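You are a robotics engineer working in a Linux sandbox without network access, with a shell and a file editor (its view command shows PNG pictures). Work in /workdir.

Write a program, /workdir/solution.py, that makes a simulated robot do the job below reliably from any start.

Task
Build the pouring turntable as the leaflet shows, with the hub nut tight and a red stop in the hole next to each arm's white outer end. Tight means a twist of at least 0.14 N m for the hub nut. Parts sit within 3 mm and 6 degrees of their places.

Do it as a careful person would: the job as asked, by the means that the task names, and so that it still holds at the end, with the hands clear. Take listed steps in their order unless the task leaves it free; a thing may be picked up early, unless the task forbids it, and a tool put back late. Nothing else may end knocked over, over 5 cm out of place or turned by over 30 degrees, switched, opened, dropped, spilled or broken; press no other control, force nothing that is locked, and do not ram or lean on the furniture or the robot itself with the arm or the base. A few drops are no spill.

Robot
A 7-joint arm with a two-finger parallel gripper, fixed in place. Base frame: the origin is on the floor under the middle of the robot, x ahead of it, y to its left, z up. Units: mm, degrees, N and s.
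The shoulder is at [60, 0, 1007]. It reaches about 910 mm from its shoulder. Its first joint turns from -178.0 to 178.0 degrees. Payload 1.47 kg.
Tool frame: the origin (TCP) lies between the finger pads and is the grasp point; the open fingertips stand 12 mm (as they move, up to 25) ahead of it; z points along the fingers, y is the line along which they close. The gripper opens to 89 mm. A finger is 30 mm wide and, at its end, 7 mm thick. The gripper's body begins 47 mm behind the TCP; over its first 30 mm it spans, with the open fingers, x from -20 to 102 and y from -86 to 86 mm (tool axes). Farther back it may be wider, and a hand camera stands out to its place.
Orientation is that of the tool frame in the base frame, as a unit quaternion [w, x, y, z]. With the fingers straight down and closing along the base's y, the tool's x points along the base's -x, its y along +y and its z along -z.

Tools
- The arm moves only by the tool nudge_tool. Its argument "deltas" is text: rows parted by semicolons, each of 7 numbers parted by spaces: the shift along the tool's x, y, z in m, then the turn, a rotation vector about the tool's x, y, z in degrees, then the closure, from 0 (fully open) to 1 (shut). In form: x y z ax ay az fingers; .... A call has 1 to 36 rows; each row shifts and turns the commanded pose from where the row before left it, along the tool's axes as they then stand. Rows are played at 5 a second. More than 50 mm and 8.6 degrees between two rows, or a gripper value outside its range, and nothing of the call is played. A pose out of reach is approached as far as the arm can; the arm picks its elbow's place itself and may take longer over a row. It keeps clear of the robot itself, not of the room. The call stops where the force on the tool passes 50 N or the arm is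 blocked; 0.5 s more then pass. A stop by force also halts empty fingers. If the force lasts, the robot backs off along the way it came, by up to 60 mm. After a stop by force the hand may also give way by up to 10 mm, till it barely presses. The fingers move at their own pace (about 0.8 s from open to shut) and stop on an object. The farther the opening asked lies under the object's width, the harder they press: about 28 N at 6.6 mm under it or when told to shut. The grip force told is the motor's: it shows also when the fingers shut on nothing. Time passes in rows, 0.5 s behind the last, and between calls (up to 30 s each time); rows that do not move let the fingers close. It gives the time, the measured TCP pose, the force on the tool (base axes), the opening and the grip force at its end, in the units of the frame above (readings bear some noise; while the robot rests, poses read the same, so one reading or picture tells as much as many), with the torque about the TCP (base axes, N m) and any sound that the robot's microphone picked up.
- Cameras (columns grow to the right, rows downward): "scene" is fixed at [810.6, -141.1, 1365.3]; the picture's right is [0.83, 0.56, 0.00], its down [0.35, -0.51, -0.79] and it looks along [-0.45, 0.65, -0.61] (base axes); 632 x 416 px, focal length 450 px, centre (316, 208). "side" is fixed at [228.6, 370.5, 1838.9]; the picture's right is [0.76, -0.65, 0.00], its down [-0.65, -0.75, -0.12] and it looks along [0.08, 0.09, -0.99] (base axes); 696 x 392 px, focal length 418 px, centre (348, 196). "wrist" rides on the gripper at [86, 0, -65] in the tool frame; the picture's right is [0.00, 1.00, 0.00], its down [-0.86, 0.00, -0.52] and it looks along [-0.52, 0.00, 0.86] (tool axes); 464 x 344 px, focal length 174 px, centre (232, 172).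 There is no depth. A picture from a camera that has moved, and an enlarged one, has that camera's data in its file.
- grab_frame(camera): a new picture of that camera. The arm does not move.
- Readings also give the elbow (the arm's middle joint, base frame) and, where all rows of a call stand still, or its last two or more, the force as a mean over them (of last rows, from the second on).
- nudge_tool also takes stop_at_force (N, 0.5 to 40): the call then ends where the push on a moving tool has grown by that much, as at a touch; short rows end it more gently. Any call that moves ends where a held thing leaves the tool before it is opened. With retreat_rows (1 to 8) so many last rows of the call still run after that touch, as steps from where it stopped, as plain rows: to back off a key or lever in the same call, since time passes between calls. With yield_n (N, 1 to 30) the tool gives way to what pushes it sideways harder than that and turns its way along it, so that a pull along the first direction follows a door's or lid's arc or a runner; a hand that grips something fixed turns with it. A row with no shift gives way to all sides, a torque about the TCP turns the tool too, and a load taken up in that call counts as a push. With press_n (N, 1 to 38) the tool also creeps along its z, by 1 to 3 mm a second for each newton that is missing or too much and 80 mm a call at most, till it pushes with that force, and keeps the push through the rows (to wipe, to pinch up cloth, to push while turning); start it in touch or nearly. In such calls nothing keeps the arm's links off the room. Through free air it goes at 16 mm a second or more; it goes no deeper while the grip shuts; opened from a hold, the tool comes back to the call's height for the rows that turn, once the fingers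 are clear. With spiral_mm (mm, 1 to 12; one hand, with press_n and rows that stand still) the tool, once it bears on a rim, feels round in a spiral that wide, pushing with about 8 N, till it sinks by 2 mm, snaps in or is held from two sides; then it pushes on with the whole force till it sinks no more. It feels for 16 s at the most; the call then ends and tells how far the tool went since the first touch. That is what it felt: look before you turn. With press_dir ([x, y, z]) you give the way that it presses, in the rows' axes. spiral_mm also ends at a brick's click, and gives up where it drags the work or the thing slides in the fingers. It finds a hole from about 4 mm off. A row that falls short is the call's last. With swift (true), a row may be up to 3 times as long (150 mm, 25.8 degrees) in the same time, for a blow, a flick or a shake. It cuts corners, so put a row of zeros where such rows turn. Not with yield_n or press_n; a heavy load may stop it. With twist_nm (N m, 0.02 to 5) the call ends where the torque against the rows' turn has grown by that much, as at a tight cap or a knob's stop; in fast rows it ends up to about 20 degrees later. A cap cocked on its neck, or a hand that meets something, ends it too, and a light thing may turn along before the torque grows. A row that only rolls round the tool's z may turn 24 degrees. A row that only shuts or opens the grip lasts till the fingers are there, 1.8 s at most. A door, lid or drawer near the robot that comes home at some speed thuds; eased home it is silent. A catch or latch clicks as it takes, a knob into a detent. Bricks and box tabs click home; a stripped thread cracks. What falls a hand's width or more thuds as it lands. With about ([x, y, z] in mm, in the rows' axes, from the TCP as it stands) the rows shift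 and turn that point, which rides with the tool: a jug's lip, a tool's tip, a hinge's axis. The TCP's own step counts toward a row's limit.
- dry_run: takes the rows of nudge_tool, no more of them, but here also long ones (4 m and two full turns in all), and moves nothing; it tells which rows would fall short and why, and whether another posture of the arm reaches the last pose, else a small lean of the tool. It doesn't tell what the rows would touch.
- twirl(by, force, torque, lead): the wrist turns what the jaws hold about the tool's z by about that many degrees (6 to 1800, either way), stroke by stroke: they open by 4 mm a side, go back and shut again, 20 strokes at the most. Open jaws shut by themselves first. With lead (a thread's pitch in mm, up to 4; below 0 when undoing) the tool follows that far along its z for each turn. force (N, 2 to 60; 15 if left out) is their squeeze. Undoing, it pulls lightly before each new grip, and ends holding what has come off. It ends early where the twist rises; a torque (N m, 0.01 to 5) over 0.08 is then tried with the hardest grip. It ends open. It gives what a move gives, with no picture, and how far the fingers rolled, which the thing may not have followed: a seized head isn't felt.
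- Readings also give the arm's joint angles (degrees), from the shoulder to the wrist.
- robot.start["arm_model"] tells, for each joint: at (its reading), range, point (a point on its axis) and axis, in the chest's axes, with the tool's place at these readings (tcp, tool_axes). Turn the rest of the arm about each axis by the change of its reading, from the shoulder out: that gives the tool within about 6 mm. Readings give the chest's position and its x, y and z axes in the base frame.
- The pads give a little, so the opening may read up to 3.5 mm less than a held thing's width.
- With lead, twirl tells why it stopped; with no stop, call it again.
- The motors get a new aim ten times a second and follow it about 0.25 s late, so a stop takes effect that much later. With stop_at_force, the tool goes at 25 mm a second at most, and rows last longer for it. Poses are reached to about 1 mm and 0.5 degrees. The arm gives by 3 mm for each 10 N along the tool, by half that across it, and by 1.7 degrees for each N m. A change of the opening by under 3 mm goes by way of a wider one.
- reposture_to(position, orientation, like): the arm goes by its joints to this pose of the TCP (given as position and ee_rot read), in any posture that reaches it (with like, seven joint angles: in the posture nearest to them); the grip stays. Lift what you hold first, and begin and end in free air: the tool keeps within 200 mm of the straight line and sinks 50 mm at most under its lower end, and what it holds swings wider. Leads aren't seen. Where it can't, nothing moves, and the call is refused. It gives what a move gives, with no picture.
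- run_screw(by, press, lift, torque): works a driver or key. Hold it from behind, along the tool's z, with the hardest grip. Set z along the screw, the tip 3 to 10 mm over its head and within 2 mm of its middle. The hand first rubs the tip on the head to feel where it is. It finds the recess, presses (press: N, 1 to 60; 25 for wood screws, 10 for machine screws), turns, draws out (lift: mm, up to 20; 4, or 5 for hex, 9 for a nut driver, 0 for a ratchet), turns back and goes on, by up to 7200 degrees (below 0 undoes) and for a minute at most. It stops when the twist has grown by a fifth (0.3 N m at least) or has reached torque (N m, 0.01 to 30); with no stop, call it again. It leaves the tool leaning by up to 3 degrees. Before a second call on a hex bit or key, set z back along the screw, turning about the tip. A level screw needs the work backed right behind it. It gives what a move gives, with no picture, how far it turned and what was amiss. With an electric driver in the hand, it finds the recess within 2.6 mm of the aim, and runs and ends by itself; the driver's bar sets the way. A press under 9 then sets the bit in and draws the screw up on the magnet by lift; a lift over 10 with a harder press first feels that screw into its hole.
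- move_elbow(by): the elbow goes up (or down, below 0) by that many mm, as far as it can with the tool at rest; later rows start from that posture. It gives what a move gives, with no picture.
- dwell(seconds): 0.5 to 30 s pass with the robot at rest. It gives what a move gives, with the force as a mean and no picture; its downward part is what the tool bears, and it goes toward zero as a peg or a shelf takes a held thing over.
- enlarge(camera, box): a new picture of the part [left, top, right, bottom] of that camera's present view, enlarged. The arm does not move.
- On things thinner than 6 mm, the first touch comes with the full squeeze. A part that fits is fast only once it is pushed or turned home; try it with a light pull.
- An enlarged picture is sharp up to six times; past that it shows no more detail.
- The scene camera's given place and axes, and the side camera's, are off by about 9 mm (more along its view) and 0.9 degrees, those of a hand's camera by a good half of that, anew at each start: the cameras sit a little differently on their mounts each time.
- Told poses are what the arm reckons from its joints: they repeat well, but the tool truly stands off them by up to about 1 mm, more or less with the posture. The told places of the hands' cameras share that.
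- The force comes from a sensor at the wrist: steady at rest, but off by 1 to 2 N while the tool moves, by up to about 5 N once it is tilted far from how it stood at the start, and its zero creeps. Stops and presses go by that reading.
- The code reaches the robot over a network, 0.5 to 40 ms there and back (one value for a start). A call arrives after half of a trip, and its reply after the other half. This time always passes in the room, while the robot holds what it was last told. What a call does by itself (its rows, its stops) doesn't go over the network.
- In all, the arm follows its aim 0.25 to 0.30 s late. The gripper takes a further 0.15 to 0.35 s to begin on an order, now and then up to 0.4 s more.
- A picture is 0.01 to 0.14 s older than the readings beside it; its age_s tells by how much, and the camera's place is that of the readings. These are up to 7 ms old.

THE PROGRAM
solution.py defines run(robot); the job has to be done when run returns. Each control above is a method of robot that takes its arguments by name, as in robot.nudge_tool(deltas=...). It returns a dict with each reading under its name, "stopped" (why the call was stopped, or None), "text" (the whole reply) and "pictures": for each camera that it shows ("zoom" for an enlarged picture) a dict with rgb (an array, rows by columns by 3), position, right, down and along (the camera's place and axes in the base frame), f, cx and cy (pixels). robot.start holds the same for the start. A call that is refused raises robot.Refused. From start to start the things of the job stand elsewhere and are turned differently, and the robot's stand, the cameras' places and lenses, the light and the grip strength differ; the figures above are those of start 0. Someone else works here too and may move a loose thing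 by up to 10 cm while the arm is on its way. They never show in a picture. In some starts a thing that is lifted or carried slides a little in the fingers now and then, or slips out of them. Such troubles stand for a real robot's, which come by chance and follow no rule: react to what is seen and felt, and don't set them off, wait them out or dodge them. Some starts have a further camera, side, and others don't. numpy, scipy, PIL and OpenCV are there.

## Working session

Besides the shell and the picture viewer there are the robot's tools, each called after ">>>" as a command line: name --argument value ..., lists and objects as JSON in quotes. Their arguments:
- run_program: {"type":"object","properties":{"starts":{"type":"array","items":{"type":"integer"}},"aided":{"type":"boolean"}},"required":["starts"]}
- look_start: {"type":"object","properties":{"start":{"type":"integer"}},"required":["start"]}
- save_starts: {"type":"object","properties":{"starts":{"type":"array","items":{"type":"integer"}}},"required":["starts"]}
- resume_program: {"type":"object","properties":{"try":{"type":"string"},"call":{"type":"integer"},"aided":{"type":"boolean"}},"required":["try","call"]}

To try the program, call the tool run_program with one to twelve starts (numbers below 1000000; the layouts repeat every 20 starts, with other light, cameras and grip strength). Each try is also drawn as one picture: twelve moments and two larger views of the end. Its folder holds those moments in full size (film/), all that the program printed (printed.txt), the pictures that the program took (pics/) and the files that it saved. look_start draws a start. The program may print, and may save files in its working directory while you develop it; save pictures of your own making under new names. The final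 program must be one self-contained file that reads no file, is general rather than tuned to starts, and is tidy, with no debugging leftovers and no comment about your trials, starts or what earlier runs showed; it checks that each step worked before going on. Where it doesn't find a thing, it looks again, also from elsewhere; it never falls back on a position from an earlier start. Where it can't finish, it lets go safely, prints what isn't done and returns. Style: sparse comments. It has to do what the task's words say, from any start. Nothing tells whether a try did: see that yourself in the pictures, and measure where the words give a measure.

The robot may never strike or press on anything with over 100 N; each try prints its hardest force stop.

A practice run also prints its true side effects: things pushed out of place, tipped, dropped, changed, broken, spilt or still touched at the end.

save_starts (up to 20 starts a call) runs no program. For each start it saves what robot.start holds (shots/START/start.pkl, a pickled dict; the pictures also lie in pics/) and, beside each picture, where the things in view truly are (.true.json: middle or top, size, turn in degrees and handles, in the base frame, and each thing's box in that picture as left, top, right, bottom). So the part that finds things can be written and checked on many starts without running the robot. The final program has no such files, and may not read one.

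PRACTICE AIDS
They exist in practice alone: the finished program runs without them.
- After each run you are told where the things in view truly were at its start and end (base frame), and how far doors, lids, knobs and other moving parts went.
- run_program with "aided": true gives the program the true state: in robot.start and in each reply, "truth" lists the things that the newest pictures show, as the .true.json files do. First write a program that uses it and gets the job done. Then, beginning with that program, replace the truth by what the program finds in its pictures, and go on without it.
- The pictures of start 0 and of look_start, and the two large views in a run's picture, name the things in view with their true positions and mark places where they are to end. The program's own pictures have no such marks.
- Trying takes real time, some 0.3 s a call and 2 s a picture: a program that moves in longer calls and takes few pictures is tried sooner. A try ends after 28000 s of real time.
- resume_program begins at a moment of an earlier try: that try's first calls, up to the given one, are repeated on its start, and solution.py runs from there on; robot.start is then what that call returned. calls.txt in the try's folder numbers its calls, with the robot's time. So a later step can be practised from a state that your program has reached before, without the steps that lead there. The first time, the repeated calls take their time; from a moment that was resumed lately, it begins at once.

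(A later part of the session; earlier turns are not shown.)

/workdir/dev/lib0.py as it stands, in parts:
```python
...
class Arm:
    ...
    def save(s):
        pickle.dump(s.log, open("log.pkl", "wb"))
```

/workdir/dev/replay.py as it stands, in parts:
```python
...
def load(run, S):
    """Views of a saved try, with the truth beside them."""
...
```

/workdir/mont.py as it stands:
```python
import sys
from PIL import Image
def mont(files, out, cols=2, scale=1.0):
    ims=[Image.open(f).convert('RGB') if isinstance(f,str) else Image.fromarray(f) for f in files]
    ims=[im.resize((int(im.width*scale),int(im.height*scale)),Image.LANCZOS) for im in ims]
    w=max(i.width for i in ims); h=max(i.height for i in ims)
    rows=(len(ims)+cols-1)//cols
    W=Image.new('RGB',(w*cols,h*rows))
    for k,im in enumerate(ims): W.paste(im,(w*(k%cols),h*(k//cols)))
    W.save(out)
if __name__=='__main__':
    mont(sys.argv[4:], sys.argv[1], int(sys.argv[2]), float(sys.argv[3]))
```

```bash
cd /workdir/dev; cat p5_scene.py p6_job.py
```

```text
# ---------------------------------------------------------------- the bench

def find_base(view, height):
    """Places where the base's plate may be; it is known by the dark rim round it."""
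    points = grid(Pose(view.pose.p * [1, 1, 0] + height * Z), (-600, -600), (600, 600), 2.0)
    uv = view.pixels(points)
    light = np.log(view.sample(uv).mean(2) + 10)
    score = np.minimum(ring_mean(light, 74, 81, 2), ring_mean(light, 96, 104, 2)) - ring_mean(light, 85, 91, 2)
    reach = np.hypot(*np.moveaxis(points - SHOULDER, -1, 0)[:2])
    return [points[s] for s in peaks(score * (view.margin(uv) > 15) * (reach > 300) * (reach < 850), 0.1, 50, 2)]


def find_board(view, base):
    """The board's frame; the camera's colour cast is taken from its grey."""
    def edge(yaw):
        pose = Pose(origin, rot(yaw * Z))
        outline = moved(BOARD.outline(pose.inv(view.pose.p))[::2], pose)
        return (edge_steps(view, outline, 2)[3].max(1).clip(0, 8) * view.shows(outline[:, :3])).sum()

    origin = base - PLATE_HEIGHT * Z
    guess = Pose(origin, rot(max(bearing(base) - 90 + np.arange(-80, 80, 0.5), key=edge) * Z))
    board = fit(BOARD, guess, [view], (0.1, 0.1, 0.1, 0.01, 0.01, 2), spans=(8, 4))[0]
    grey = view.sample(view.pixels(grid(board, BOARD_LOW + 30, BOARD_HIGH - 30, 15))).reshape(-1, 3) + 1
    view.camera.gain /= np.median(grey / grey.mean(1, keepdims=True), 0)
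    return Pose(origin, rot(heading(board.R[:, 0]) * Z))


class Bench:
    """What is known of the board and of the parts that lie about or have been fitted."""
    LOW, HIGH = np.array([-560.0, -250.0]), np.array([560.0, 185.0])

    def __init__(self, board):
        self.board, self.plate = board, board + PLATE_HEIGHT * Z
        self.loose, self.fitted = [], []
        self.base = self.plate(turned([(92, -PLATE_HEIGHT), (92, 0), (6, 0), (6, 50), (4, 50), (4, SPINDLE_TOP)], 4.5))
        self.rim = block((*BOARD_LOW, -4), (*BOARD_HIGH, 0), 3, top=False)

    def ground(self, points):
        """The height of the board or the table under points."""
        q = self.board.inv(points)[..., :2]
        return self.board.p[2] - BOARD_THICKNESS * ((q < BOARD_LOW) | (q > BOARD_HIGH)).any(-1)

    def supports(self, view, point, rise):
        """Heights of what a thing may rest on that is seen towards point, rise above its foot."""
        def foot(z):
            return view.at_height(point, z + rise)

        heights = {float(z) for z in self.ground(foot(self.board.p[2]) + circle(0 * Z, 14, 6)[:, :3])}
        decks = [(self.plate.p[2], 95)] + [(p.pose.p[2] + 8, 100) for p in self.fitted if p.kind is PLATTER]
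        return list(heights) + [z for z, radius in decks[-1:] if norm((foot(z) - self.plate.p)[:2]) < radius]

    def spot(self, kind, views, low, high):
        """Rough poses of what looks like this kind within a rectangle of the board's frame."""
        points = grid(self.board + kind.seen_at * Z, low, high, CELL)
        colours, known = colours_at(views, points)
        scores = kind.scores(colours)
        score = scores.max(0) * cv2.erode(known.astype(np.uint8), np.ones((9, 9), np.uint8))
        taken = [p.body for p in self.fitted if p.kind in (kind, PLATTER) and (p.kind is kind or kind is HOLDER)]
        taken = [views[0].at_height(body, points[0, 0, 2]) for body in taken + [self.plate(Z * np.c_[0:61:5])]]
        spots = []
        for y, x in peaks(score, kind.least_score, min(1.5 * kind.radius, 22 if kind is BEAM else 120) / CELL, 24):
            point = points[y, x]
            if min(np.hypot(*(body - point).T[:2]).min() for body in taken) > 7 - 7 * (kind in (CAGE, PLATTER)):
                if any(view.shows(point[None])[0] for view in views) and len(spots) < kind.count + 3:
                    pose = Pose(point - kind.seen_at * Z, self.board.R @ rot(kind.turns[scores[:, y, x].argmax()] * Z))
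                    spots.append((pose, score[y, x]))
                    taken.append(pose(kind.body))
        return spots

    def measure(self, kind, pose, views):
        """A spotted part, with its pose fitted to the pictures; it was spotted in the first."""
        seen, fits = pose(kind.seen_at * Z), []
        slack = np.array(kind.slack) * (1 if len(views) > 1 else [1, 1, 0.03, 0.1, 0.1, 1])
        for z in self.supports(views[0], seen, kind.seen_at):
            rested = Pose(views[0].at_height(seen, z + kind.seen_at) - kind.seen_at * Z, pose.R)
            fits += [fit(kind, guess, views, slack, spans=(5, 2.5)) for guess in kind.guesses(rested, views)]
        fits = [fit(kind, pose, views, slack, spans=(2.5, 1.5, 0.8, 0.5))
                for pose, _ in sorted(fits, key=lambda f: -f[1])[:3]]
        pose, share = max(fits, key=lambda f: f[1])
        body = pose(kind.body)
        lift = (body[:, 2] - self.ground(body)).min()
        if abs(lift) < 3.5:
            middle = pose(kind.middle)
            pose += views[0].at_height(middle, middle[2] - lift) - middle
        return Part(kind, pose, share)

    def scan(self, tiles, others=(), centre=None, half=0.0):
        """Renews the loose parts, all or those round a centre, from tiles of one view and other views."""
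        low, high = self.LOW, self.HIGH
        board, share = fit(BOARD, self.board, [*tiles, *others], (0.5, 0.5, 0.01, 0.001, 0.001, 0.3), spans=(3, 1.5))
        if share > 0.5:
            self.board = board
        if centre is not None:
            middle = self.board.inv(centre)[:2]
            low, high = np.maximum(low, middle - half - 30), np.minimum(high, middle + half + 30)
        for kind in KINDS:
            found = []
            if sum(p.kind is kind for p in self.fitted) < kind.count:
                for pose, score in self.spot(kind, tiles, low, high):
                    tile = max(tiles, key=lambda view: view.margin(view.pixels(pose.p)) / view.f)
                    part = self.measure(kind, pose, [tile, *others])
                    twin = any(p.kind is kind and norm(p.middle - part.middle) < 10 for p in found + self.fitted)
                    if not twin and (part.share > kind.least_share or score > 0.8):
                        found.append(part)
            kept = [p for p in self.loose if p.kind is not kind or (
                centre is not None and abs(self.board.inv(p.middle)[:2] - middle).max() > half - kind.radius / 2
                and all(norm(p.middle - q.middle) > 15 for q in found))]
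            self.loose = kept + found

    def obstacles(self, but=None):
        return np.vstack([self.base, self.board(self.rim)] + [p.body for p in self.loose + self.fitted if p is not but])

    def clearance(self, tools, points, width, opening):
        """The least gaps round hands that shut from opening to width: to points, the ground and the leaflet."""
        boxes, gaps = hand_boxes(opening), np.full(len(tools.p), 8.0)
        boxes[:2, 0, 1], boxes[0, 1, 2] = width / 2, fingertip(width)
        for (low, high), spare in zip(boxes, (0, 0, 1, 2, 3, 5, 6, 8, 10)):
            corners = tools(np.array(list(product(*zip([low[0], -high[1], low[2]], high)))))
            q = self.board.inv(corners)
            room = np.minimum(corners[..., 2] - self.ground(corners), 170 + 0.3 * q[..., 2] - q[..., 1])
            gaps = np.minimum(gaps, room.min(1) - spare)
            free = gaps > 0
            if not free.any():
                break
            near = (points > corners[free].min((0, 1)) - spare - 8) & (points < corners[free].max((0, 1)) + spare + 8)
            if near.all(1).any():
                q = tools[free].inv(points[near.all(1)])
                q[..., 1] = abs(q[..., 1])
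                gaps[free] = np.minimum(gaps[free], norm(np.maximum(low - q, q - high).clip(0)).min(1) - spare)
        return gaps


# ---------------------------------------------------------------- choosing a grasp

def pose_cost(tools):
    tilt, hard = between(tools.axis, -Z), strain(tools)
    cost = 0.15 * (tilt / 30) ** 2 + 1.5 * hard ** 2 + 0.05 * (wrap(heading(tools.R[..., 0]) - bearing(tools.p)) / 90) ** 2
    return np.where((tilt < 62) & (hard < 1), cost, np.inf)


def with_gaps(bench, tools, costs, points, width, opening, bound):
    """The costs of poses with those of their tight gaps added; infinite from the bound on."""
    total, worth = np.full(len(costs), np.inf), costs < bound
    if worth.any():
        gaps = bench.clearance(tools[worth], points, width, opening)
        total[worth] = costs[worth] + np.where(gaps > 0.3, np.exp((1 - gaps.clip(0)) / 1.1), np.inf)
    return total


def seatings(kind, seat):
    """The poses in which a part may be let go at its seat, and their costs."""
    poses = seat @ kind.turned_by(kind.seat_rolls)
    rises = np.repeat(kind.rises, len(poses.p))
    return poses[np.tile(np.arange(len(poses.p)), len(kind.rises))] + rises[:, None] * Z, 0.1 * rises


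def best_seating(bench, kind, grasp, seat):
    poses, costs = seatings(kind, seat)
    tools = poses @ grasp
    costs = with_gaps(bench, tools, costs + pose_cost(tools), bench.obstacles(), kind.width, kind.width + RELEASE, np.inf)
    return poses[costs.argmin()] if costs.min() < np.inf else None


def plan_grasp(bench, part, seat):
    """The cheapest (cost, grasp, opening) that takes the part from where it is to the seat."""
    kind, points, best = part.kind, bench.obstacles(but=part), (np.inf, None, None)
    rolls = np.array(kind.rolls, float)
    if kind.round and between(part.pose.axis, Z) < 8:
        rolls += heading(bench.board.R[:, 0]) - heading(part.pose.R[:, 0])
    (holds, hold_costs), turns, (poses, rise_costs) = kind.holds, kind.turned_by(rolls), seatings(kind, seat)
    if len(kind.seat_rolls) < len(kind.rolls):
        holds, hold_costs = turns[:, None] @ holds, np.tile(hold_costs, len(rolls))
        holds, turns = Pose(holds.p.reshape(-1, 3), holds.R.reshape(-1, 3, 3)), kind.turned_by([0])
    grasps, places = turns @ holds[:, None], poses @ holds[:, None]
    picks = part.pose @ grasps
    pick_costs, place_costs = pose_cost(picks) + hold_costs[:, None], pose_cost(places) + rise_costs
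    least = pick_costs.min(1) + place_costs.min(1)
    points = points[(norm(points - part.middle) < 230) | (norm(points - seat.p) < 230)]
    around = np.vstack([points, part.pose(kind.body[norm(kind.body[:, :2]) > 19 if kind in (CAGE, PLATTER) else []])])
    for k in np.argsort(least):
        if least[k] + 0.02 >= best[0]:
            break
        placing = None
        for play, extra in ((13, 0), (7, 0.25)):
            costs = with_gaps(bench, picks[k], pick_costs[k] + extra, around, kind.width, kind.width + play,
                              best[0] - place_costs[k].min())
            if costs.min() < np.inf and placing is None:
                placing = with_gaps(bench, places[k], place_costs[k], points, kind.width, kind.width + RELEASE,
                                    best[0] - pick_costs[k].min()).min()
            if placing is not None and costs.min() + placing < best[0]:
                best = (costs.min() + placing, grasps[k, costs.argmin()], kind.width + play)
    return best


# ---------------------------------------------------------------- the job

BALL_DROP = 8.0
TRAVEL, BACK = 130.0, 40.0
TIGHT, PITCH = 0.25, 1.25


def look_pose(target, yaw, tilt, distance):
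    """The tool's pose that puts the target in the middle of the picture."""
    R = tool_turn(yaw, tilt)
    return pulled_in(Pose(target - distance * R @ CAMERA.axis - R @ CAMERA.p, R))


def over(point, yaw, height):
    """The tool's pose that puts the camera so high over a point."""
    R = tool_turn(yaw, np.interp(norm((point - SHOULDER)[:2]), (400, 650, 830), (8, 20, 38)))
    return pulled_in(Pose(point + height * Z - R @ CAMERA.p, R))


class Job:
    def __init__(self, robot):
        self.robot, self.arm = robot, Arm(robot)
        self.camera = Camera(robot, self.arm)
        self.bench, self.height = None, 900.0

    def go(self, tool):
        stopped = self.arm.travel(tool, self.height)
        if stopped:
            raise Trouble("a move was cut short: %s" % stopped)

    # ------------------------------------------------------------ looking

    def find_bench(self):
        scene, arm, camera = self.robot.start["pictures"]["scene"], self.arm, self.camera
        ahead = bearing(scene["position"] + scene["along"] * (750 - scene["position"][2]) / scene["along"][2])
        for yaw in wrap(ahead + np.array([0, -45, -90, -20, 45, 90])).clip(-150, 150):
            self.go(Pose((SHOULDER + 470 * level(yaw)) * [1, 1, 0] + 1100 * Z, tool_turn(yaw, 31)))
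            first = camera.take()
            for base in find_base(first, 760):
                camera.mount, views, fingers = Pose([0, 0, 0]), [camera.take(base, 110)], []
                if calibrate(camera, views, [], base)[1] < 0.7:
                    continue
                for turn, tilt in ((95, 0), (0, 22), (-95, 0)):
                    self.go(look_pose(base, bearing(base) + turn, tilt, 240 + tilt))
                    views.append(camera.take(base, 105))
                    fingers.append(camera.take(arm.tool(5 * Z), 45))
                base, share = calibrate(camera, views, fingers, base)
                note("calibrated", base, share, camera.mount.p)
                if share > 0.7:
                    self.bench = Bench(find_board(first, base))
                    self.height = self.bench.board.p[2] + TRAVEL
                    return
                break
        raise Trouble("the base was not found")

    def survey(self):
        board = self.bench.board
        self.arm.set_opening(MAX_OPENING)
        R = board.R @ tool_turn(90, 20)
        self.go(pulled_in(Pose(board(np.array([0, -70, 450])) - R @ CAMERA.p, R)))
        self.bench.scan([self.camera.take(board(np.array([u, v, 0])), 140) for u in (-350, 0, 350) for v in (50, -130)])
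        note("survey", self.bench)

    def inspect(self, point, half=100.0):
        """Renews what is known round a point, from two sides."""
        point = np.array([*point[:2], self.bench.board.p[2]])
        self.arm.set_opening(MAX_OPENING)
        yaw, views = bearing(point), []
        side = level(yaw + 90) * np.copysign(110, wrap(bearing(self.bench.plate.p) - yaw))
        for shift in (side, 0 * side):
            self.go(over(point + shift, yaw, 245))
            views.append(self.camera.take(point + 10 * Z, half + 15))
        self.bench.scan(views[1:], views[:1], point, half)
        note("inspect", self.bench, point)

    def search(self, kind):
        """The loose parts of a kind; if none is known, the bench is looked over, at last from near by."""
        def known():
            return [p for p in self.bench.loose if p.kind is kind and p.share > kind.least_share]

        if not known():
            self.survey()
        for u, v in ((0, 0), (0, -170), (230, -150), (430, -150), (430, 60), (220, 60),
                     (-220, 60), (-430, 60), (-430, -150), (-230, -150)):
            if not known():
                self.inspect(self.bench.board(np.array([u, v, 0])), 125)
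        return known()

    # ------------------------------------------------------------ taking a part

    def choose(self, kind, seats):
        """A part, freshly measured, with a seat that it can be brought to; the farthest seats go first."""
        parts = sorted(self.search(kind), key=lambda p: -p.share)
        if not parts:
            raise Missing("no %s was found" % kind.name)
        for seat in sorted(seats, key=lambda seat: -norm((seat.pose.p - SHOULDER)[:2])):
            cost, part = np.inf, None
            for other in parts:
                if cost > 1.2:
                    cost, part = min((cost, part), (plan_grasp(self.bench, other, seat.pose)[0], other), key=lambda c: c[0])
            if part:
                break
        else:
            part = parts[0]
        self.inspect(part.middle, max(100, kind.radius + 40))
        parts = [p for p in self.bench.loose if p.kind is kind and p.share > kind.least_share
                 and norm((p.middle - part.middle)[:2]) < 25]
        if not parts:
            raise Trouble("the %s is no longer there" % kind.name)
        return min(parts, key=lambda p: norm(p.middle - part.middle)), seat

    def take(self, part, grasp, opening):
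        """Grips a part and lifts it; gives the grasp as it came out."""
        arm, kind = self.arm, part.kind
        arm.set_opening(opening)
        self.go(part.pose @ grasp @ Pose(-BACK * Z))
        view = self.camera.take(part.middle, kind.radius + 14)
        pose, share = fit(kind, part.pose, [view], np.array(kind.slack) * [0.4, 0.4, 0.05, 0.1, 0.1, 0.5])
        note("pregrasp", kind.name, share, pose.p - part.pose.p, rotvec(pose.R @ part.pose.R.T), view)
        if share < 0.7 * kind.least_share or norm(pose(kind.middle) - part.middle) > 5:
            raise Trouble("the %s has moved" % kind.name)
        tool = view.command(pose @ grasp)
        arm.move(tool @ Pose(-0.75 * BACK * Z))
        if arm.move(tool, step=4, stop_at_force=5) and norm(arm.tool.p - tool.p) > 2.5:
            arm.move(tool @ Pose(-BACK * Z))
            raise Trouble("the fingers met something by the %s" % kind.name)
        arm.grip(0)
        note("gripped", arm.opening, arm.force)
        self.bench.loose.remove(part)
        if not self.holds(kind):
            self.let_go(opening)
            raise Trouble("the grip missed the %s" % kind.name)
        arm.move(arm.aim + 25 * Z, step=8, rest=0)

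    def holds(self, kind):
        return -5 < self.arm.opening - kind.width < 2.5

    def let_go(self, opening):
        self.arm.grip(opening)
        self.arm.move(self.arm.aim + BACK * Z, step=10, rest=2)

    # ------------------------------------------------------------ fitting it

    def in_hand(self, kind, grasp):
        """A picture of the held part, and the grasp that it shows."""
        view = self.camera.take((self.arm.tool @ grasp.inv)(kind.middle), kind.radius + 14)
        slack = (4, 0.4, 4, 1, 8, 1) if kind is not BALL else (4, 0.4, 4, 0.01, 0.01, 0.01)
        pose, share = max((fit(kind, view.tool @ grasp.inv, [view], slack, view.tool.R, spans)
                           for spans in ((2, 1, 0.5, 0.3), (8, 5, 3, 2, 1, 0.5, 0.3))), key=lambda f: f[1])
        change = grasp @ view.tool.inv @ pose
        note("inhand", kind.name, share, (view.tool.inv @ pose)(kind.middle) - grasp.inv(kind.middle), rotvec(view.tool.R.T @ pose.R @ grasp.R), view)
        return view, pose.inv @ view.tool if share > 0.7 * kind.least_share else grasp

    def refit(self, part, view, front=()):
        """Renews the pose of a fitted part, which may have turned about the spindle."""
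        front = [*front, *(p for p in self.bench.fitted if p.middle[2] > part.middle[2] + 3 and p.kind is not BALL)]
        pose, share = fit(part.kind, part.pose, [view], (1.5, 1.5, 0.3, 0.02, 0.02, 3), front=front)
        note("refit", part.kind.name, share, pose.p - part.pose.p, rotvec(pose.R @ part.pose.R.T), view)
        if share > part.kind.least_share:
            part.pose = pose

    def line_up(self, kind, grasp, seat):
        """Holds the part over its seat; gives the tool's pose that seats it."""
        arm, bench = self.arm, self.bench
        for _ in range(4):
            goal = best_seating(bench, kind, grasp, seat.pose)
            if goal is None:
                raise Trouble("the %s cannot reach its seat as it is held" % kind.name)
            hover = goal @ grasp + (kind.entry + 14) * Z
            if norm(hover.p - arm.aim.p) < 15 and norm(rotvec(hover.R.T @ arm.aim.R)) < 12:
                arm.move(hover, step=8, rest=2)
            else:
                self.go(hover)
            if not self.holds(kind):
                raise Trouble("the %s slipped out of the fingers" % kind.name)
            way = seat.pose.inv @ goal
            view, grasp = self.in_hand(kind, grasp)
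            if seat.parent:
                wide = self.camera.take(seat.pose.p, 45 if kind in (STOP, NUT) else 110)
                self.refit(seat.parent, wide, [Part(kind, view.tool @ grasp.inv)])
            tool = view.command(seat.pose @ way @ grasp)
            if norm((tool.p - arm.aim.p)[:2]) < 4 and norm(rotvec(tool.R.T @ arm.aim.R)) < 3:
                break
        return tool

    def lower(self, kind, tool):
        """Feels the part down into its seat."""
        arm = self.arm
        arm.move(tool + (kind.entry + 4) * Z, step=8, rest=2)
        if not kind.push:
            arm.move(tool, step=2.5, stop_at_force=3)
            return
        down = [float(v) for v in -tool.R[2]]
        for attempt in range(3):
            arm.move(tool + -3 * Z, step=2.5, rest=0, stop_at_force=4)
            note("lower", arm.tool.p - tool.p, arm.force, arm.reply["stopped"])
            if arm.tool.p[2] - tool.p[2] < kind.entry - 4:
                break
            arm.play([], rest=3, press_n=10, press_dir=down, spiral_mm=4)
            note("spiral", arm.tool.p - tool.p, arm.force, arm.reply["text"])
            tool = Pose([*arm.tool.p[:2], tool.p[2]], tool.R)
            if arm.tool.p[2] - tool.p[2] < 2:
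                break
        arm.play([], rest=6, press_n=kind.push, press_dir=down)
        note("pushed", arm.tool.p - tool.p, arm.force, arm.reply["ft_torque"], arm.reply["stopped"])

    def tighten(self):
        for _ in range(6):
            reply = self.arm.read(self.robot.twirl(by=1800, force=15, torque=TIGHT, lead=PITCH))
            self.arm.aim = self.arm.tool
            note("twirl", reply["text"], {k: v for k, v in reply.items() if k != "text"})
            if reply["stopped"]:
                break

    def check(self, kind, pose):
        """The part as it now sits, if that is at this pose."""
        view = self.camera.take(pose(kind.middle), kind.radius + 14)
        found, share = fit(kind, pose, [view], (2, 2, 0.05 if kind is BALL else 1.5, 1.5, 1.5, 3))
        points = grid(pose + kind.seen_at * Z, (-21, -21), (22, 22), CELL)
        if kind is BALL: note("glint", BALL.scores(colours_at([view], points)[0])[0, 10:19, 10:19].max())
        note("check", kind.name, share, found.p - pose.p, rotvec(found.R @ pose.R.T), view)
        return Part(kind, found, share)

    def fit_all(self, kind, seats):
        bench, failures = self.bench, 0
        while seats:
            try:
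                part, seat = self.choose(kind, seats)
                cost, grasp, opening = plan_grasp(bench, part, seat.pose)
                if grasp is None:
                    raise Trouble("there is no grasp on the %s" % kind.name)
                note("plan", kind.name, cost, opening, grasp.inv(kind.grip), between(grasp.axis, -Z), posture(part.pose @ grasp))
                self.take(part, grasp, opening)
                if kind is BALL:
                    grasp = turned_about(kind.middle, tool_turn(0) @ grasp.R.T) @ grasp
                tool = self.line_up(kind, grasp, seat)
                self.lower(kind, tool)
                pose = self.arm.tool @ grasp.inv
                if kind is NUT:
                    self.tighten()
                self.let_go(kind.width + RELEASE)
                rest = seat.pose + (-BALL_DROP if kind is BALL else -6.5 if kind is NUT else 0) * Z
                if not kind.round:
                    rest = Pose(rest.p, rot(heading(pose.R[:, 0]) * Z))
                bench.fitted.append(self.check(kind, rest))
                seats.remove(seat)
            except Missing:
                raise
            except Trouble as trouble:
                note("TROUBLE", trouble)
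                failures += 1
                if failures > 2:
                    raise
        return bench.fitted[-1]

    def build(self):
        self.find_bench()
        self.survey()
        plate = self.bench.plate
        cage = self.fit_all(CAGE, [Seat(None, plate)])
        self.fit_all(BALL, [Seat(cage, Pose(c + BALL_DROP * Z)) for c in CAGE.rings])
        platter = self.fit_all(PLATTER, [Seat(None, plate + 19 * Z)])
        self.fit_all(NUT, [Seat(platter, Pose(37 * Z))])
        self.fit_all(BEAM, [Seat(platter, Pose(83 * level(a) + 8 * Z, rot(a * Z))) for a in range(0, 360, 90)])
        self.fit_all(STOP, [Seat(p, Pose([40, 0, 2])) for p in self.bench.fitted if p.kind is BEAM])
        self.survey()


class Missing(Trouble):
    pass


class Seat:
    """Where a part belongs, on another part or in the room."""

    def __init__(self, parent, offset):
        self.parent, self.offset = parent, offset

    @property
    def pose(self):
        return self.parent.pose @ self.offset if self.parent else self.offset


def run(robot):
    job = Job(robot)
    try:
        job.build()
    except Trouble as trouble:
        print("Not done:", trouble)
```

```bash
cd /workdir/dev; cat spy.py off.py mk.sh prep.py; ls ../runs ../runs/010_start8
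```

```text
# ================================================================ DEV ONLY
import pickle as _pk, time as _t, traceback as _tb, os as _os
np.set_printoptions(precision=1, suppress=True, linewidth=250)
_spy = None
_NAME={'ball cage':'cage','steel ball':'ball','turntable platter':'platter','turntable arm':'arm','canvas stop':'stop'}
def _err(kind, pose):
    T=[t for t in (_spy.truth or []) if _NAME.get(t['name'])==kind.name]
    if not T: return ''
    mid=pose({'stop':17,'platter':15,'cage':8}.get(kind.name,kind.middle[2])*Z)
    t=min(T,key=lambda t:norm(mid-t['centre']))
    return 'e%.0f'%norm(mid-t['centre'])+(' t%d/%d'%(between(pose.axis,Z),t['tilt']) if t['tilt'] or between(pose.axis,Z)>4 else '')
def _fmt(a):
    if isinstance(a,float) or isinstance(a,np.floating): return '%.2f'%a
    if isinstance(a,View): return '<pic %d>'%a.number
    if isinstance(a,Bench): return ' '.join('%s:%d(%s)'%(p.kind.name[:4],100*p.share,_err(p.kind,p.pose) or 't%d z%.0f'%(between(p.pose.axis,Z),p.pose.p[2]-a.board.p[2])) for p in a.loose if p.kind is not HOLDER and not getattr(p,'told',0) and not setattr(p,'told',1))
    if isinstance(a,tuple): return str(np.array(a))
    return str(a)
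def note(*a):
    line='%3d %4.0f '%(len(_spy.calls),_spy.clock)+' '.join(_fmt(x) for x in a)
    if _spy.log: 
        with open(_spy.log,'a') as f: print(line,file=f)
    else: print(line)
_vi=View.__init__
def _vinit(s,c,p): _vi(s,c,p); s.number=len(_spy.calls) if _spy else 0
View.__init__=_vinit
class Spy:
    def __init__(s, robot, log='log.txt', past=None, start=None):
        s.r=robot; s.start=start or robot.start; s.Refused=robot.Refused; s.calls=[]; s.truth=s.start.get('truth'); s.clock=0; s.log=log; s.past=past or []
    def __getattr__(s, name):
        def call(**kw):
            if len(s.calls)<len(s.past):
                n,k,rep=s.past[len(s.calls)]
                if n!=name: raise RuntimeError('replay differs at %d: %s / %s'%(len(s.calls)+1,n,name))
            else: rep=getattr(s.r,name)(**kw)
            s.calls.append((name,kw,rep)); s.truth=rep.get('truth',s.truth) if rep.get('pictures') else s.truth; s.clock=rep.get('clock',s.clock)
            if rep.get('stopped') and 'stop_at_force' not in kw: note('  stopped',name,rep['stopped'])
            return rep
        return call
def _load(run, n=None):
    from PIL import Image
    start,calls=_pk.load(open('/workdir/runs/%s/calls.pkl'%run,'rb'))
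    import glob
    files=iter(sorted((f for f in glob.glob('/workdir/runs/%s/pics/*.png'%run) if '/000_' not in f),key=lambda f:int(f.split('/')[-1].split('_')[0])))
    for k,(name,kw,rep) in enumerate(calls[:n]):
        for c,p in rep.get('pictures',{}).items(): p['rgb']=np.array(Image.open(next(files)).convert('RGB'))
    return start,calls[:n]
_run=run
RESUME=None
def run(robot):
    global _spy
    _spy=Spy(robot)
    if RESUME:
        start,past=_load(*RESUME); _spy=Spy(robot,past=past,start=start)
    try: _run(_spy)
    except Exception: note(_tb.format_exc()); print(_tb.format_exc()[-600:])
    for name,kw,rep in _spy.calls:
        for p in rep.get('pictures',{}).values(): p.pop('rgb',None)
    _pk.dump((_spy.start,_spy.calls),open('calls.pkl','wb'))
import sys,types,traceback; sys.path.insert(0,'/workdir'); import S, numpy as np
from mont import mont
class End(Exception): pass
class Robot:
    Refused=RuntimeError
    def __getattr__(s,n):
        def f(**kw): raise End(n)
        return f
def play(run,n=None,log='/tmp/off.txt'):
    """Replays a try offline up to call n; gives the job and the frames at that moment."""
    if log: open(log,'w').close()
    start,past=S._load(run,n); S._spy=S.Spy(Robot(),log=log,past=past,start=start)
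    job=S.Job(S._spy); frames={}
    try: job.build()
    except Exception as e:
        if not isinstance(e,End): traceback.print_exc()
        for f,_ in traceback.walk_tb(e.__traceback__): frames[f.f_code.co_name]=types.SimpleNamespace(**f.f_locals)
    return job,frames
def view(job,n):
    calls=S._spy.calls; arm=job.arm
    rep=[r for _,_,r in calls[:n] if 'opening' in r][-1]; keep=arm.opening; arm.opening=rep['opening']
    v=S.View(job.camera,next(iter(calls[n-1][2]['pictures'].values()))); arm.opening=keep; return v
def draw(v,parts=(),z=1.5,gamma=0.7):
    import cv2
    im=cv2.resize((255*(v.rgb/255)**gamma).astype(np.uint8),None,fx=z,fy=z,interpolation=cv2.INTER_CUBIC)
    for kind,pose in parts:
        P=pose(kind.outline(pose.inv(v.pose.p))[:,:3]); ok=v.shows(P)
        for u,o in zip((v.pixels(P)+.5)*z,ok): cv2.circle(im,tuple(int(k) for k in u.clip(-9999,9999)),1 if z>1.2 else 0,(0,255,0) if o else (0,90,255),-1)
    return im
if __name__=='__main__': play(sys.argv[1],int(sys.argv[2]) if sys.argv[2:] else None,None)
#!/bin/sh
cd /workdir/dev; cat p[0-9]_*.py spy.py > S.py; cp S.py ../solution.py
from replay import *
import S
from S import *
from tr import truth, D
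from mont import mont
NAME={'ball cage':'cage','steel ball':'ball','turntable platter':'platter','turntable arm':'arm','canvas stop':'stop'}
def each():
    for run in [r for r in D if len(sys.argv)<2 or r.split('start')[1] in sys.argv[1:]]:
        start,calls,cam,V=load(run,S)
        b,s=calibrate(cam,[V[1],V[8],V[10],V[12]],[V[9],V[13]],find_base(V[0],761)[0])
        yield run,V,b,find_board(V[0],b),truth(run)
../runs:
002_start0
003_start0
004_start0
005_start13
005_start6
005_start8
006_start0
006_start1
006_start11
006_start12
006_start15
006_start16
006_start18
006_start19
006_start2
006_start3
006_start7
006_start9
007_start0
008_start2
008_start8
009_start2
010_start1
010_start16
010_start2
010_start8

../runs/010_start8:
calls.pkl
calls.txt
film
film.png
log.txt
pics
printed.txt
solution.py
```

```bash
cd /workdir/runs; cut -c1-330 010_start8/log.txt
```

```text
 12   15 calibrated [494.6 524.2 761.6] 1.00 [ 0.8 -4.4  1.2]
 19   19 survey cage:92(e1) ball:89(e1) ball:77(e2) ball:75(e2) ball:75(e1) ball:67(e2) ball:85(e1) plat:86(e1) hub :83(t1 z0) arm:98(e1) arm:98(e1) arm:99(e1) arm:96(e1) stop:88(e1) stop:84(e2) stop:87(e2) stop:70(e4 t38/0)
 23   25 inspect cage:86(e1) [795.9 342.8 741.6]
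 23   25 plan cage 0.95 45 [-10.    0.   20.1] 30.00 [622.6   0.6  26.9  -1.1]
 25   27 pregrasp cage 0.88 [-0.2 -0.1 -0. ] [0. 0. 0.] <pic 25>
 28   32 gripped 30.80 [0.4 0.  0.1]
 31   36 inhand cage 0.85 [-0.1  0.  -0.1] [-0.1  0.1 -0.1] <pic 31>
 33   44 lower [-0.2  0.7 -0.9] [-0.7 -1.1  2.2] None
 34   45 pushed [-0.2  0.8 -0.9] [-2.  -2.7  5.5] [-0.07, 0.16, 0.03] None
 37   49 check cage 0.85 [ 0.4  0.4 -0.3] [-0.1  0.1 -0.4] <pic 37>
 41   54 inspect ball:81(e2) [604.1 109.3 741.6]
 41   54 plan ball 0.89 32 [-7.  0. 19.] 0.00 [484.6   0.   39.5 -33.2]
 43   57 pregrasp ball 0.97 [-0.1  0.1 -0. ] [0. 0. 0.] <pic 43>
 46   62 gripped 18.80 [0.  0.  0.3]
 49   67 inhand ball 0.90 [-0.9 -0.   0.7] [ 0. -0.  0.] <pic 49>
 50   67 refit cage 0.95 [-0.1 -0.3 -0. ] [ 0. -0. -0.] <pic 50>
 55   73 glint 0.50
 55   73 check ball 0.58 [-0.6  0.3 -0. ] [-0.  0. -0.] <pic 55>
 59   78 inspect ball:73(e2) ball:63(e1) stop:74(e3) [522.1 315.6 741.6]
 59   78 plan ball 0.75 32 [ 0.   0.  20.5] 0.00 [484.5   0.   41.   -0.6]
 61   80 pregrasp ball 0.92 [ 0.2 -0.2 -0. ] [ 0. -0.  0.] <pic 61>
 64   85 gripped 18.80 [0.2 0.1 0.1]
 67   89 inhand ball 0.88 [-0.9 -0.  -0.3] [ 0. -0.  0.] <pic 67>
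 68   89 refit cage 0.84 [0.1 0.3 0.1] [0. 0. 0.] <pic 68>
 73   96 glint 0.68
 73   96 check ball 0.36 [-2.1 -2.   0. ] [-0. -0. -0.] <pic 73>
 77  101 inspect ball:84(e2) ball:69(e1) [700.  164.2 741.6]
 77  101 plan ball 0.60 32 [ 7.  0. 19.] 0.00 [576.7   0.   53.3  -0.6]
 79  103 pregrasp ball 0.94 [ 0.5 -0.3 -0. ] [ 0. -0.  0.] <pic 79>
 82  108 gripped 18.80 [0.2 0.2 0.2]
 85  113 inhand ball 0.88 [-1.  -0.   0.1] [ 0. -0.  0.] <pic 85>
 86  113 refit cage 0.83 [-0.  -0.2  0.1] [-0. -0. -0.] <pic 86>
 91  120 glint 0.63
 91  120 check ball 0.30 [-0.9 -1.2 -0. ] [ 0. -0.  0.] <pic 91>
 95  125 inspect ball:76(e2) [695.4 229.7 741.6]
 95  125 plan ball 0.56 32 [ 0.  0. 19.] 0.00 [599.9   0.   57.7   4.8]
 97  127 pregrasp ball 0.97 [ 0.8 -0.3 -0. ] [ 0. -0.  0.] <pic 97>
100  132 gripped 18.80 [0.1 0.  0.3]
103  136 inhand ball 0.91 [-0.4 -0.  -0.2] [ 0. -0.  0.] <pic 103>
104  136 refit cage 0.78 [-0.2 -0.   0.2] [0.  0.  0.1] <pic 104>
109  143 glint 0.40
109  143 check ball 0.52 [-1.2 -1.2  0. ] [-0. -0. -0.] <pic 109>
113  147 inspect ball:65(e2) hub :91(t1 z0) [707.  420.1 741.6]
113  147 plan ball 1.01 32 [-9.   0.  20.5] 24.00 [603.7  -6.8  30.3  13.6]
115  150 pregrasp ball 0.95 [ 0.5  0.2 -0. ] [ 0. -0.  0.] <pic 115>
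118  155 gripped 18.80 [0.2 0.1 0.2]
121  159 inhand ball 0.80 [-1.  -0.1 -0.1] [ 0. -0.  0.] <pic 121>
122  159 refit cage 0.81 [ 0.2  0.1 -0.1] [ 0. -0. -0.] <pic 122>
127  166 glint 0.92
127  166 check ball 0.45 [ 1.6  0.6 -0. ] [-0. -0.  0.] <pic 127>
131  170 inspect ball:72(e2) hub :85(t5 z1) [582.7 381.8 741.6]
131  170 plan ball 0.56 32 [ 0.  0. 19.] 0.00 [571.6   0.   52.4   1.1]
133  173 pregrasp ball 0.96 [ 0.3 -0.  -0. ] [ 0. -0.  0.] <pic 133>
136  178 gripped 18.80 [ 0.  -0.1  0.5]
139  181 inhand ball 0.89 [ 1.6 -0.1  0.8] [ 0. -0.  0.] <pic 139>
140  181 refit cage 0.80 [-0.1 -0.   0.1] [0. 0. 0.] <pic 140>
145  188 glint 0.85
145  188 check ball 0.39 [0.8 0.1 0. ] [ 0. -0.  0.] <pic 145>
149  192 inspect plat:81(e1) [338.9 743.2 741.6]
149  192 plan platter 0.58 45 [-10.    0.   18.6] 30.00 [618.5  25.5  33.3 -46.4]
151  194 pregrasp platter 0.67 [0.  0.2 0. ] [ 0.  -0.1  0.6] <pic 151>
154  199 gripped 31.60 [-0.2  0.2  0.1]
157  203 inhand platter 0.72 [-0.3 -0.  -0.8] [-0.3 -0.2  0.5] <pic 157>
159  210 lower [-0.1  0.2  0.1] [-0.1  0.2  0.2] stopped in row 20: the force on the tool changed by as much as was asked; the commanded pose now lies on the row's line, as far along as the tool got
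160  211 pushed [ 0.1  0.2 -0. ] [-1.6 -1.3  4.4] [-0.1, 0.07, -0.02] None
163  216 check platter 0.72 [ 0.1  0.7 -0. ] [ 0.  -0.  -0.7] <pic 163>
167  220 inspect hub :95(t1 z0) [597.2 436.1 741.6]
167  220 plan hub nut 0.09 43 [ 0.   0.  18.7] 0.00 [608.7  -0.2  58.   54.1]
169  223 pregrasp hub nut 0.83 [-0.3 -0.3 -0.7] [-0.9  1.  -0. ] <pic 169>
172  228 gripped 28.30 [0.  0.3 0.4]
175  232 inhand hub nut 0.91 [-0.8 -0.1  0.7] [-0.3  0.5  0. ] <pic 175>
176  232 refit platter 0.56 [ 0.1 -0.3 -0.1] [0.  0.  0.1] <pic 176>
178  235 lower [-0.1 -0.4  0.2] [0.2 0.3 0.5] stopped in row 5: the force on the tool changed by as much as was asked; the commanded pose now lies on the row's line, as far along as the tool got
179  240   stopped nudge_tool stopped in row 3: it sank and bears again, or is held from two sides; the commanded pose is now the measured one
179  240 spiral [-0.3 -0.7  0.1] [0.4 0.2 0.5] clock: 240.1
position: [494.6, 523.2, 848.1]
ee_rot: [-0.005, 0.921, 0.388, 0.005]
contact_force: [0.4, 0.2, 0.5]
mean force: [-0.67, -0.66, 6.53]
ft_torque: [-0.04, 0.0, -0.03]
opening: 28.1
finger_force: 27.6
joint angles: [70.2, 54.6, -36.0, 63.0, 30.9, 70.4, -9.2]
elbow: [178.2, 237.0, 1142.0]
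joints allow a turn about the tool's z of: [190.0, -180.0]
the tool went since the first touch: [-0.2, -0.3, -0.1]
chest position: [0.0, -0.2, 1007.1]
chest axes: [[1.0, 0.0, 0.0], [0.0, 1.0, 0.0], [0.0, 0.0, 1.0]]
stopped in row 3: it sank and bears again, or is held from two sides; the commanded pose is now the measured one
180  242 pushed [0.  0.  0.1] [-1.2 -1.2  4.6] [-0.07, 0.07, -0.04] None
181  306 twirl clock: 305.9
position: [493.8, 524.4, 844.8]
ee_rot: [0.007, -0.466, 0.885, -0.005]
contact_force: [-0.1, -0.1, 0.0]
mean force: [0.01, -0.56, -0.23]
ft_torque: [0.01, -0.01, -0.01]
opening: 42.4
finger_force: 0.1
joint angles: [63.9, 51.8, -23.0, 63.6, 18.5, 67.4, 166.6]
elbow: [193.1, 225.0, 1150.1]
chest position: [0.0, -0.2, 1007.1]
chest axes: [[1.0, 0.0, 0.0], [0.0, 1.0, 0.0], [0.0, 0.0, 1.0]]
fingers rolled: 1070.0
strokes: 7 {'stopped': None, 'clock': 305.9, 'position': [493.8, 524.4, 844.8], 'ee_rot': [0.007, -0.466, 0.885, -0.005], 'contact_force': [-0.1, -0.1, 0.0], 'mean force': [0.01, -0.56, -0.23], 'ft_torque': [0.01, -0.01, -0.01], 'opening': 42.4, 'finger_force': 0.1, 'joint angles': [63.9, 51.8, -23.0, 63.6, 18.5, 67.4, 166.6], '
182  368 twirl clock: 368.2
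position: [494.6, 523.7, 842.7]
ee_rot: [-0.002, -0.542, 0.841, -0.003]
contact_force: [-0.2, -0.2, 0.2]
mean force: [-0.04, -0.15, -0.22]
ft_torque: [0.04, -0.05, -0.01]
opening: 42.4
finger_force: 0.1
joint angles: [59.9, 52.0, -16.8, 61.8, 14.0, 68.4, 158.5]
elbow: [203.9, 219.1, 1147.9]
chest position: [0.0, -0.2, 1007.1]
chest axes: [[1.0, 0.0, 0.0], [0.0, 1.0, 0.0], [0.0, 0.0, 1.0]]
fingers rolled: 890.0
strokes: 6 {'stopped': None, 'clock': 368.2, 'position': [494.6, 523.7, 842.7], 'ee_rot': [-0.002, -0.542, 0.841, -0.003], 'contact_force': [-0.2, -0.2, 0.2], 'mean force': [-0.04, -0.15, -0.22], 'ft_torque': [0.04, -0.05, -0.01], 'opening': 42.4, 'finger_force': 0.1, 'joint angles': [59.9, 52.0, -16.8, 61.8, 14.0, 68.4, 158.5],
183  403   stopped twirl the twist at the wrist rose to the torque asked for
183  403 twirl clock: 403.1
position: [495.0, 524.0, 842.2]
ee_rot: [0.005, 0.956, 0.294, 0.001]
contact_force: [0.0, -0.2, 0.0]
mean force: [0.04, 0.04, 0.08]
ft_torque: [0.03, -0.01, 0.0]
opening: 42.8
finger_force: 0.0
joint angles: [45.1, 51.2, 9.3, 62.0, -8.4, 67.7, 20.1]
elbow: [238.0, 191.0, 1149.9]
chest position: [0.0, -0.2, 1007.1]
chest axes: [[1.0, 0.0, 0.0], [0.0, 1.0, 0.0], [0.0, 0.0, 1.0]]
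fingers rolled: 205.0
strokes: 4
stopped: the twist at the wrist rose to the torque asked for {'stopped': 'the twist at the wrist rose to the torque asked for', 'clock': 403.1, 'position': [495.0, 524.0, 842.2], 'ee_rot': [0.005, 0.956, 0.294, 0.001], 'contact_force': [0.0, -0.2, 0.0], 'mean force': [0.04, 0.04, 0.08], 'ft_torque': [0.03, -0.01, 0.0], 'opening'
186  406 check hub nut 0.89 [-0.6 -0.8 -0.3] [-0.1 -0.3  0. ] <pic 186>
190  410 inspect arm:90(e1) arm:98(e1) arm:92(e1) arm:66(e1) [199.8 641.5 741.6]
190  410 plan arm 1.11 37 [10.   0.  24.9] 8.00 [526.1  -7.2  38.2  40.7]
192  413 pregrasp arm 0.99 [-0.1  0.   0.1] [ 0.  -0.1  0. ] <pic 192>
195  418 gripped 24.00 [-0.1 -0.3  0.1]
198  422 inhand arm 0.91 [-0.1 -0.  -0.7] [-0.4  0.2 -0.1] <pic 198>
199  422 refit platter 0.84 [ 0.1 -0.2  0. ] [ 0.   0.  -0.1] <pic 199>
201  426 lower [-0.1 -0.2 -0.2] [-0.2 -0.3  0.7] stopped in row 8: the force on the tool changed by as much as was asked; the commanded pose now lies on the row's line, as far along as the tool got
202  428 pushed [-0.1 -0.  -0.5] [-5.8 -5.7 14.6] [-0.23, 0.16, -0.02] None
205  432 check arm 0.95 [-0.2  1.2  0.2] [ 0.4 -0.3 -0. ] <pic 205>
209  436 inspect arm:98(e1) arm:99(e1) stop:82(e1) stop:85(e1) [281.8 560.2 741.6]
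209  436 plan arm 0.78 37 [ 0.   0.  21.9] 0.00 [509.1   0.2  43.5  23.8]
211  439 pregrasp arm 0.99 [-0.1  0.3  0.1] [ 0.  -0.2  0.1] <pic 211>
214  444 gripped 24.00 [ 0.  -0.2  0.1]
217  449 inhand arm 0.96 [ 0.4 -0.1 -0.7] [ 0.2  0.  -0.2] <pic 217>
218  449 refit platter 0.91 [0.1 0.2 0.2] [-0.   0.   1.2] <pic 218>
220  453 lower [ 1.  -0.5 -0.2] [-0.2 -0.1  0.9] stopped in row 8: the force on the tool changed by as much as was asked; the commanded pose now lies on the row's line, as far along as the tool got
221  455 pushed [ 1.6  1.2 -0.8] [-1.2 -2.  14.2] [-0.16, 0.07, -0.11] None
224  458 check arm 0.92 [1.7 1.7 0.3] [-0.1  0.4  0.2] <pic 224>
228  463 inspect arm:99(e1) stop:86(e1) [240.8 600.8 741.6]
228  463 plan arm 0.79 37 [ 0.   0.  21.9] 0.00 [534.    0.5  46.5  28.5]
230  466 pregrasp arm 0.98 [-0.1 -0.  -0. ] [-0.  -0.3  0. ] <pic 230>
233  471 gripped 24.00 [-0.1  0.   0.4]
236  476 inhand arm 1.00 [ 0.1 -0.1 -0.3] [-0.3 -0.1 -0.3] <pic 236>
237  476 refit platter 0.89 [ 0.1 -0.2  0.1] [-0.   0.  -2.3] <pic 237>
239  480 lower [ 0.7  0.  -0.8] [-0.2 -0.1  2.9] None
240  481 pushed [ 1.6  1.3 -1.3] [-2.4 -2.3 14.5] [-0.18, 0.1, 0.16] None
243  485 check arm 0.94 [1.5 1.7 0.2] [-0.1 -0.2  0.4] <pic 243>
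247  492 inspect arm:97(e1) [103.4 722.2 741.6]
247  492 plan arm 1.22 37 [-10.   -0.   24.9] 8.00 [ 626.8   -8.8   62.3 -104.3]
249  496 pregrasp arm 0.97 [ 0.4  0.2 -0. ] [ 0.1  0.2 -0. ] <pic 249>
252  501 gripped 24.00 [-0.3 -0.5  0.2]
255  508 inhand arm 0.99 [ 0.2  0.1 -0.1] [-0.   0.4 -0.2] <pic 255>
256  508 refit platter 0.98 [-0.6  0.2 -0.1] [0.  0.  0.1] <pic 256>
258  510 lower [ 1.   0.7 12.1] [-0.4 -0.2  1.1] stopped in row 4: the force on the tool changed by as much as was asked; the commanded pose now lies on the row's line, as far along as the tool got
259  517   stopped nudge_tool stopped in row 3: it sank and bears again, or is held from two sides; the commanded pose is now the measured one
259  517 spiral [-2.4  2.8 -0.4] [-0.1 -1.   1. ] clock: 517.1
position: [454.2, 490.1, 817.4]
ee_rot: [0.025, 0.932, 0.358, -0.06]
contact_force: [-0.1, -1.0, 1.0]
mean force: [-0.63, -1.33, 6.66]
ft_torque: [0.05, -0.06, -0.04]
opening: 24.0
finger_force: 28.2
joint angles: [38.1, 48.1, 19.6, 72.3, -14.2, 69.4, 16.4]
elbow: [247.0, 169.1, 1166.2]
joints allow a turn about the tool's z of: [180.0, -210.0]
the tool went since the first touch: [-3.4, 2.1, -11.9]
chest position: [0.0, -0.2, 1007.1]
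chest axes: [[1.0, 0.0, 0.0], [0.0, 1.0, 0.0], [0.0, 0.0, 1.0]]
stopped in row 3: it sank and bears again, or is held from two sides; the commanded pose is now the measured one
260  519 pushed [ 0.4  0.7 -0.5] [-4.5 -6.7 14.7] [-0.05, 0.1, -0.12] None
263  523 check arm 0.18 [ 2.2 -1.1  0.5] [-1.6 -0.7  1.7] <pic 263>
267  527 inspect stop:88(e1) stop:87(e1) [354.5 555.3 741.6]
267  527 plan stop 0.74 29 [-10.    0.   20.5] 30.00 [491.4 -50.2  29.7  92.9]
269  530 pregrasp stop 1.00 [ 0.9 -0.3 -0.1] [-0.3 -0.4  0. ] <pic 269>
272  535 gripped 15.60 [ 0.  -0.5  0.2]
275  539 inhand stop 0.85 [ 0.4 -0.  -0.2] [0.2 0.6 0.1] <pic 275>
276  539 refit arm 0.18 [-1.6  2.2 -0. ] [ 0.  -0.  -1.6] <pic 276>
278  542 lower [-1.2  0.5 -2.8] [-0.6 -0.2  0. ] None
279  544 pushed [ -0.2   1.2 -37.3] [1.5 1.7 1.3] [0.0, -0.04, 0.0] None
282  548 check stop 0.17 [4.9 3.  7.1] [ 4.1 -7.8 -0.3] <pic 282>
286  553 inspect stop:87(e1) stop:79(e1) [341.1 502.1 741.6]
286  553 plan stop 0.42 29 [-10.  -0.  19.] 10.00 [468.4 -10.1  30.6  44.7]
288  557 pregrasp stop 0.91 [ 0.2 -0.5 -0.2] [-1.1 -0.3  0.1] <pic 288>
291  561 gripped 15.60 [-0.2 -0.2  0.3]
294  565 inhand stop 0.88 [-0.8 -0.1  0.8] [0.2 0.6 0. ] <pic 294>
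295  565 refit arm 0.11 [2.  0.4 0.1] [ 0. -0.  4.] <pic 295>
297  569 lower [ 0.3  1.  -2.1] [-0.1 -0.2  0.1] None
298  571 pushed [ -1.1   1.7 -23.8] [-2.   1.9  1.3] [0.02, -0.05, 0.0] None
301  574 check stop 0.00 [ 1.2 -2.   0.6] [ 0.2  0.1 -0. ] <pic 301>
305  579 inspect stop:77(e2) stop:84(e2) [366.8 376.2 741.6]
305  579 plan stop 0.28 29 [ 0.  0. 19.] 0.00 [408.2   0.9  33.2  -5.2]
307  582 pregrasp stop 0.84 [ 0.2 -0.4 -0.2] [-0.5 -0.1  0.1] <pic 307>
310  587 gripped 16.10 [-0.2 -0.1  0.4]
313  591 inhand stop 0.82 [-0. -0. -0.] [0.1 0.2 0. ] <pic 313>
314  591 refit arm 0.09 [-1.5  2.5 -0. ] [ 0.  -0.  -2.3] <pic 314>
316  594 lower [-0.   0.8 -2.7] [-0.3 -0.2  0.4] None
317  596 pushed [ -0.1   0.5 -38.8] [-0.4  0.   0.3] [0.01, -0.07, 0.0] None
320  599 check stop 0.14 [ 7.7 11.6  8.5] [9.  0.1 0.4] <pic 320>
324  604 inspect stop:78(e2) [425.8 369.7 741.6]
324  604 plan stop 0.45 29 [ 0.   0.  20.5] 0.00 [445.8  -2.7  38.9   2.9]
326  607 pregrasp stop 0.77 [-1.  -0.2 -0. ] [1.8 0.8 0.3] <pic 326>
329  612 gripped 16.10 [-0.2 -0.1  0.5]
332  615 inhand stop 0.69 [ 0.7 -0.1 -1.7] [-0.3 -0.9 -0. ] <pic 332>
333  615 refit arm 0.14 [ 0.7 -1.8 -0.1] [ 0.   0.  -1.1] <pic 333>
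335  618 lower [ 0.1  0.9 -2.8] [-0.3 -0.2  0.2] None
336  620 pushed [  0.3   0.7 -16.8] [ 0.  -0.3  0.4] [0.04, -0.03, 0.0] None
339  624 check stop 0.20 [1.7 2.8 6.7] [-6.6  5.  -0.9] <pic 339>
346  626 survey 
```

```bash
cd /workdir/dev; cat ../mont.py; cat > show.py <<'E'
import sys,glob,pickle,numpy as np,cv2
from PIL import Image
def pics(run):
    start,calls=pickle.load(open('/workdir/runs/%s/calls.pkl'%run,'rb'))
    files=iter(sorted((f for f in glob.glob('/workdir/runs/%s/pics/*.png'%run) if '/000_' not in f),key=lambda f:int(f.split('/')[-1].split('_')[0])))
    return {k+1:next(files) for k,(n,kw,rep) in enumerate(calls) for c in rep.get('pictures',{})}
if __name__=='__main__':
    P=pics(sys.argv[1]); ims=[]
    for n in sys.argv[2:]:
        im=np.array(Image.open(P[int(n)]).convert('RGB')); im=(255*(im/255)**0.75).astype(np.uint8)
        im=cv2.resize(im,(464,344)); cv2.putText(im,n,(4,18),0,0.6,(255,255,0),2); ims.append(im)
    w=3 if len(ims)!=4 else 2
    while len(ims)%w: ims.append(0*ims[0])
    Image.fromarray(np.vstack([np.hstack(ims[i:i+w]) for i in range(0,len(ims),w)])).save('/tmp/m.png')
E
python3 show.py 010_start8 199 205 218 224 237 243 256 263 276
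```

```text
import sys
from PIL import Image
def mont(files, out, cols=2, scale=1.0):
    ims=[Image.open(f).convert('RGB') if isinstance(f,str) else Image.fromarray(f) for f in files]
    ims=[im.resize((int(im.width*scale),int(im.height*scale)),Image.LANCZOS) for im in ims]
    w=max(i.width for i in ims); h=max(i.height for i in ims)
    rows=(len(ims)+cols-1)//cols
    W=Image.new('RGB',(w*cols,h*rows))
    for k,im in enumerate(ims): W.paste(im,(w*(k%cols),h*(k//cols)))
    W.save(out)
if __name__=='__main__':
    mont(sys.argv[4:], sys.argv[1], int(sys.argv[2]), float(sys.argv[3]))
```

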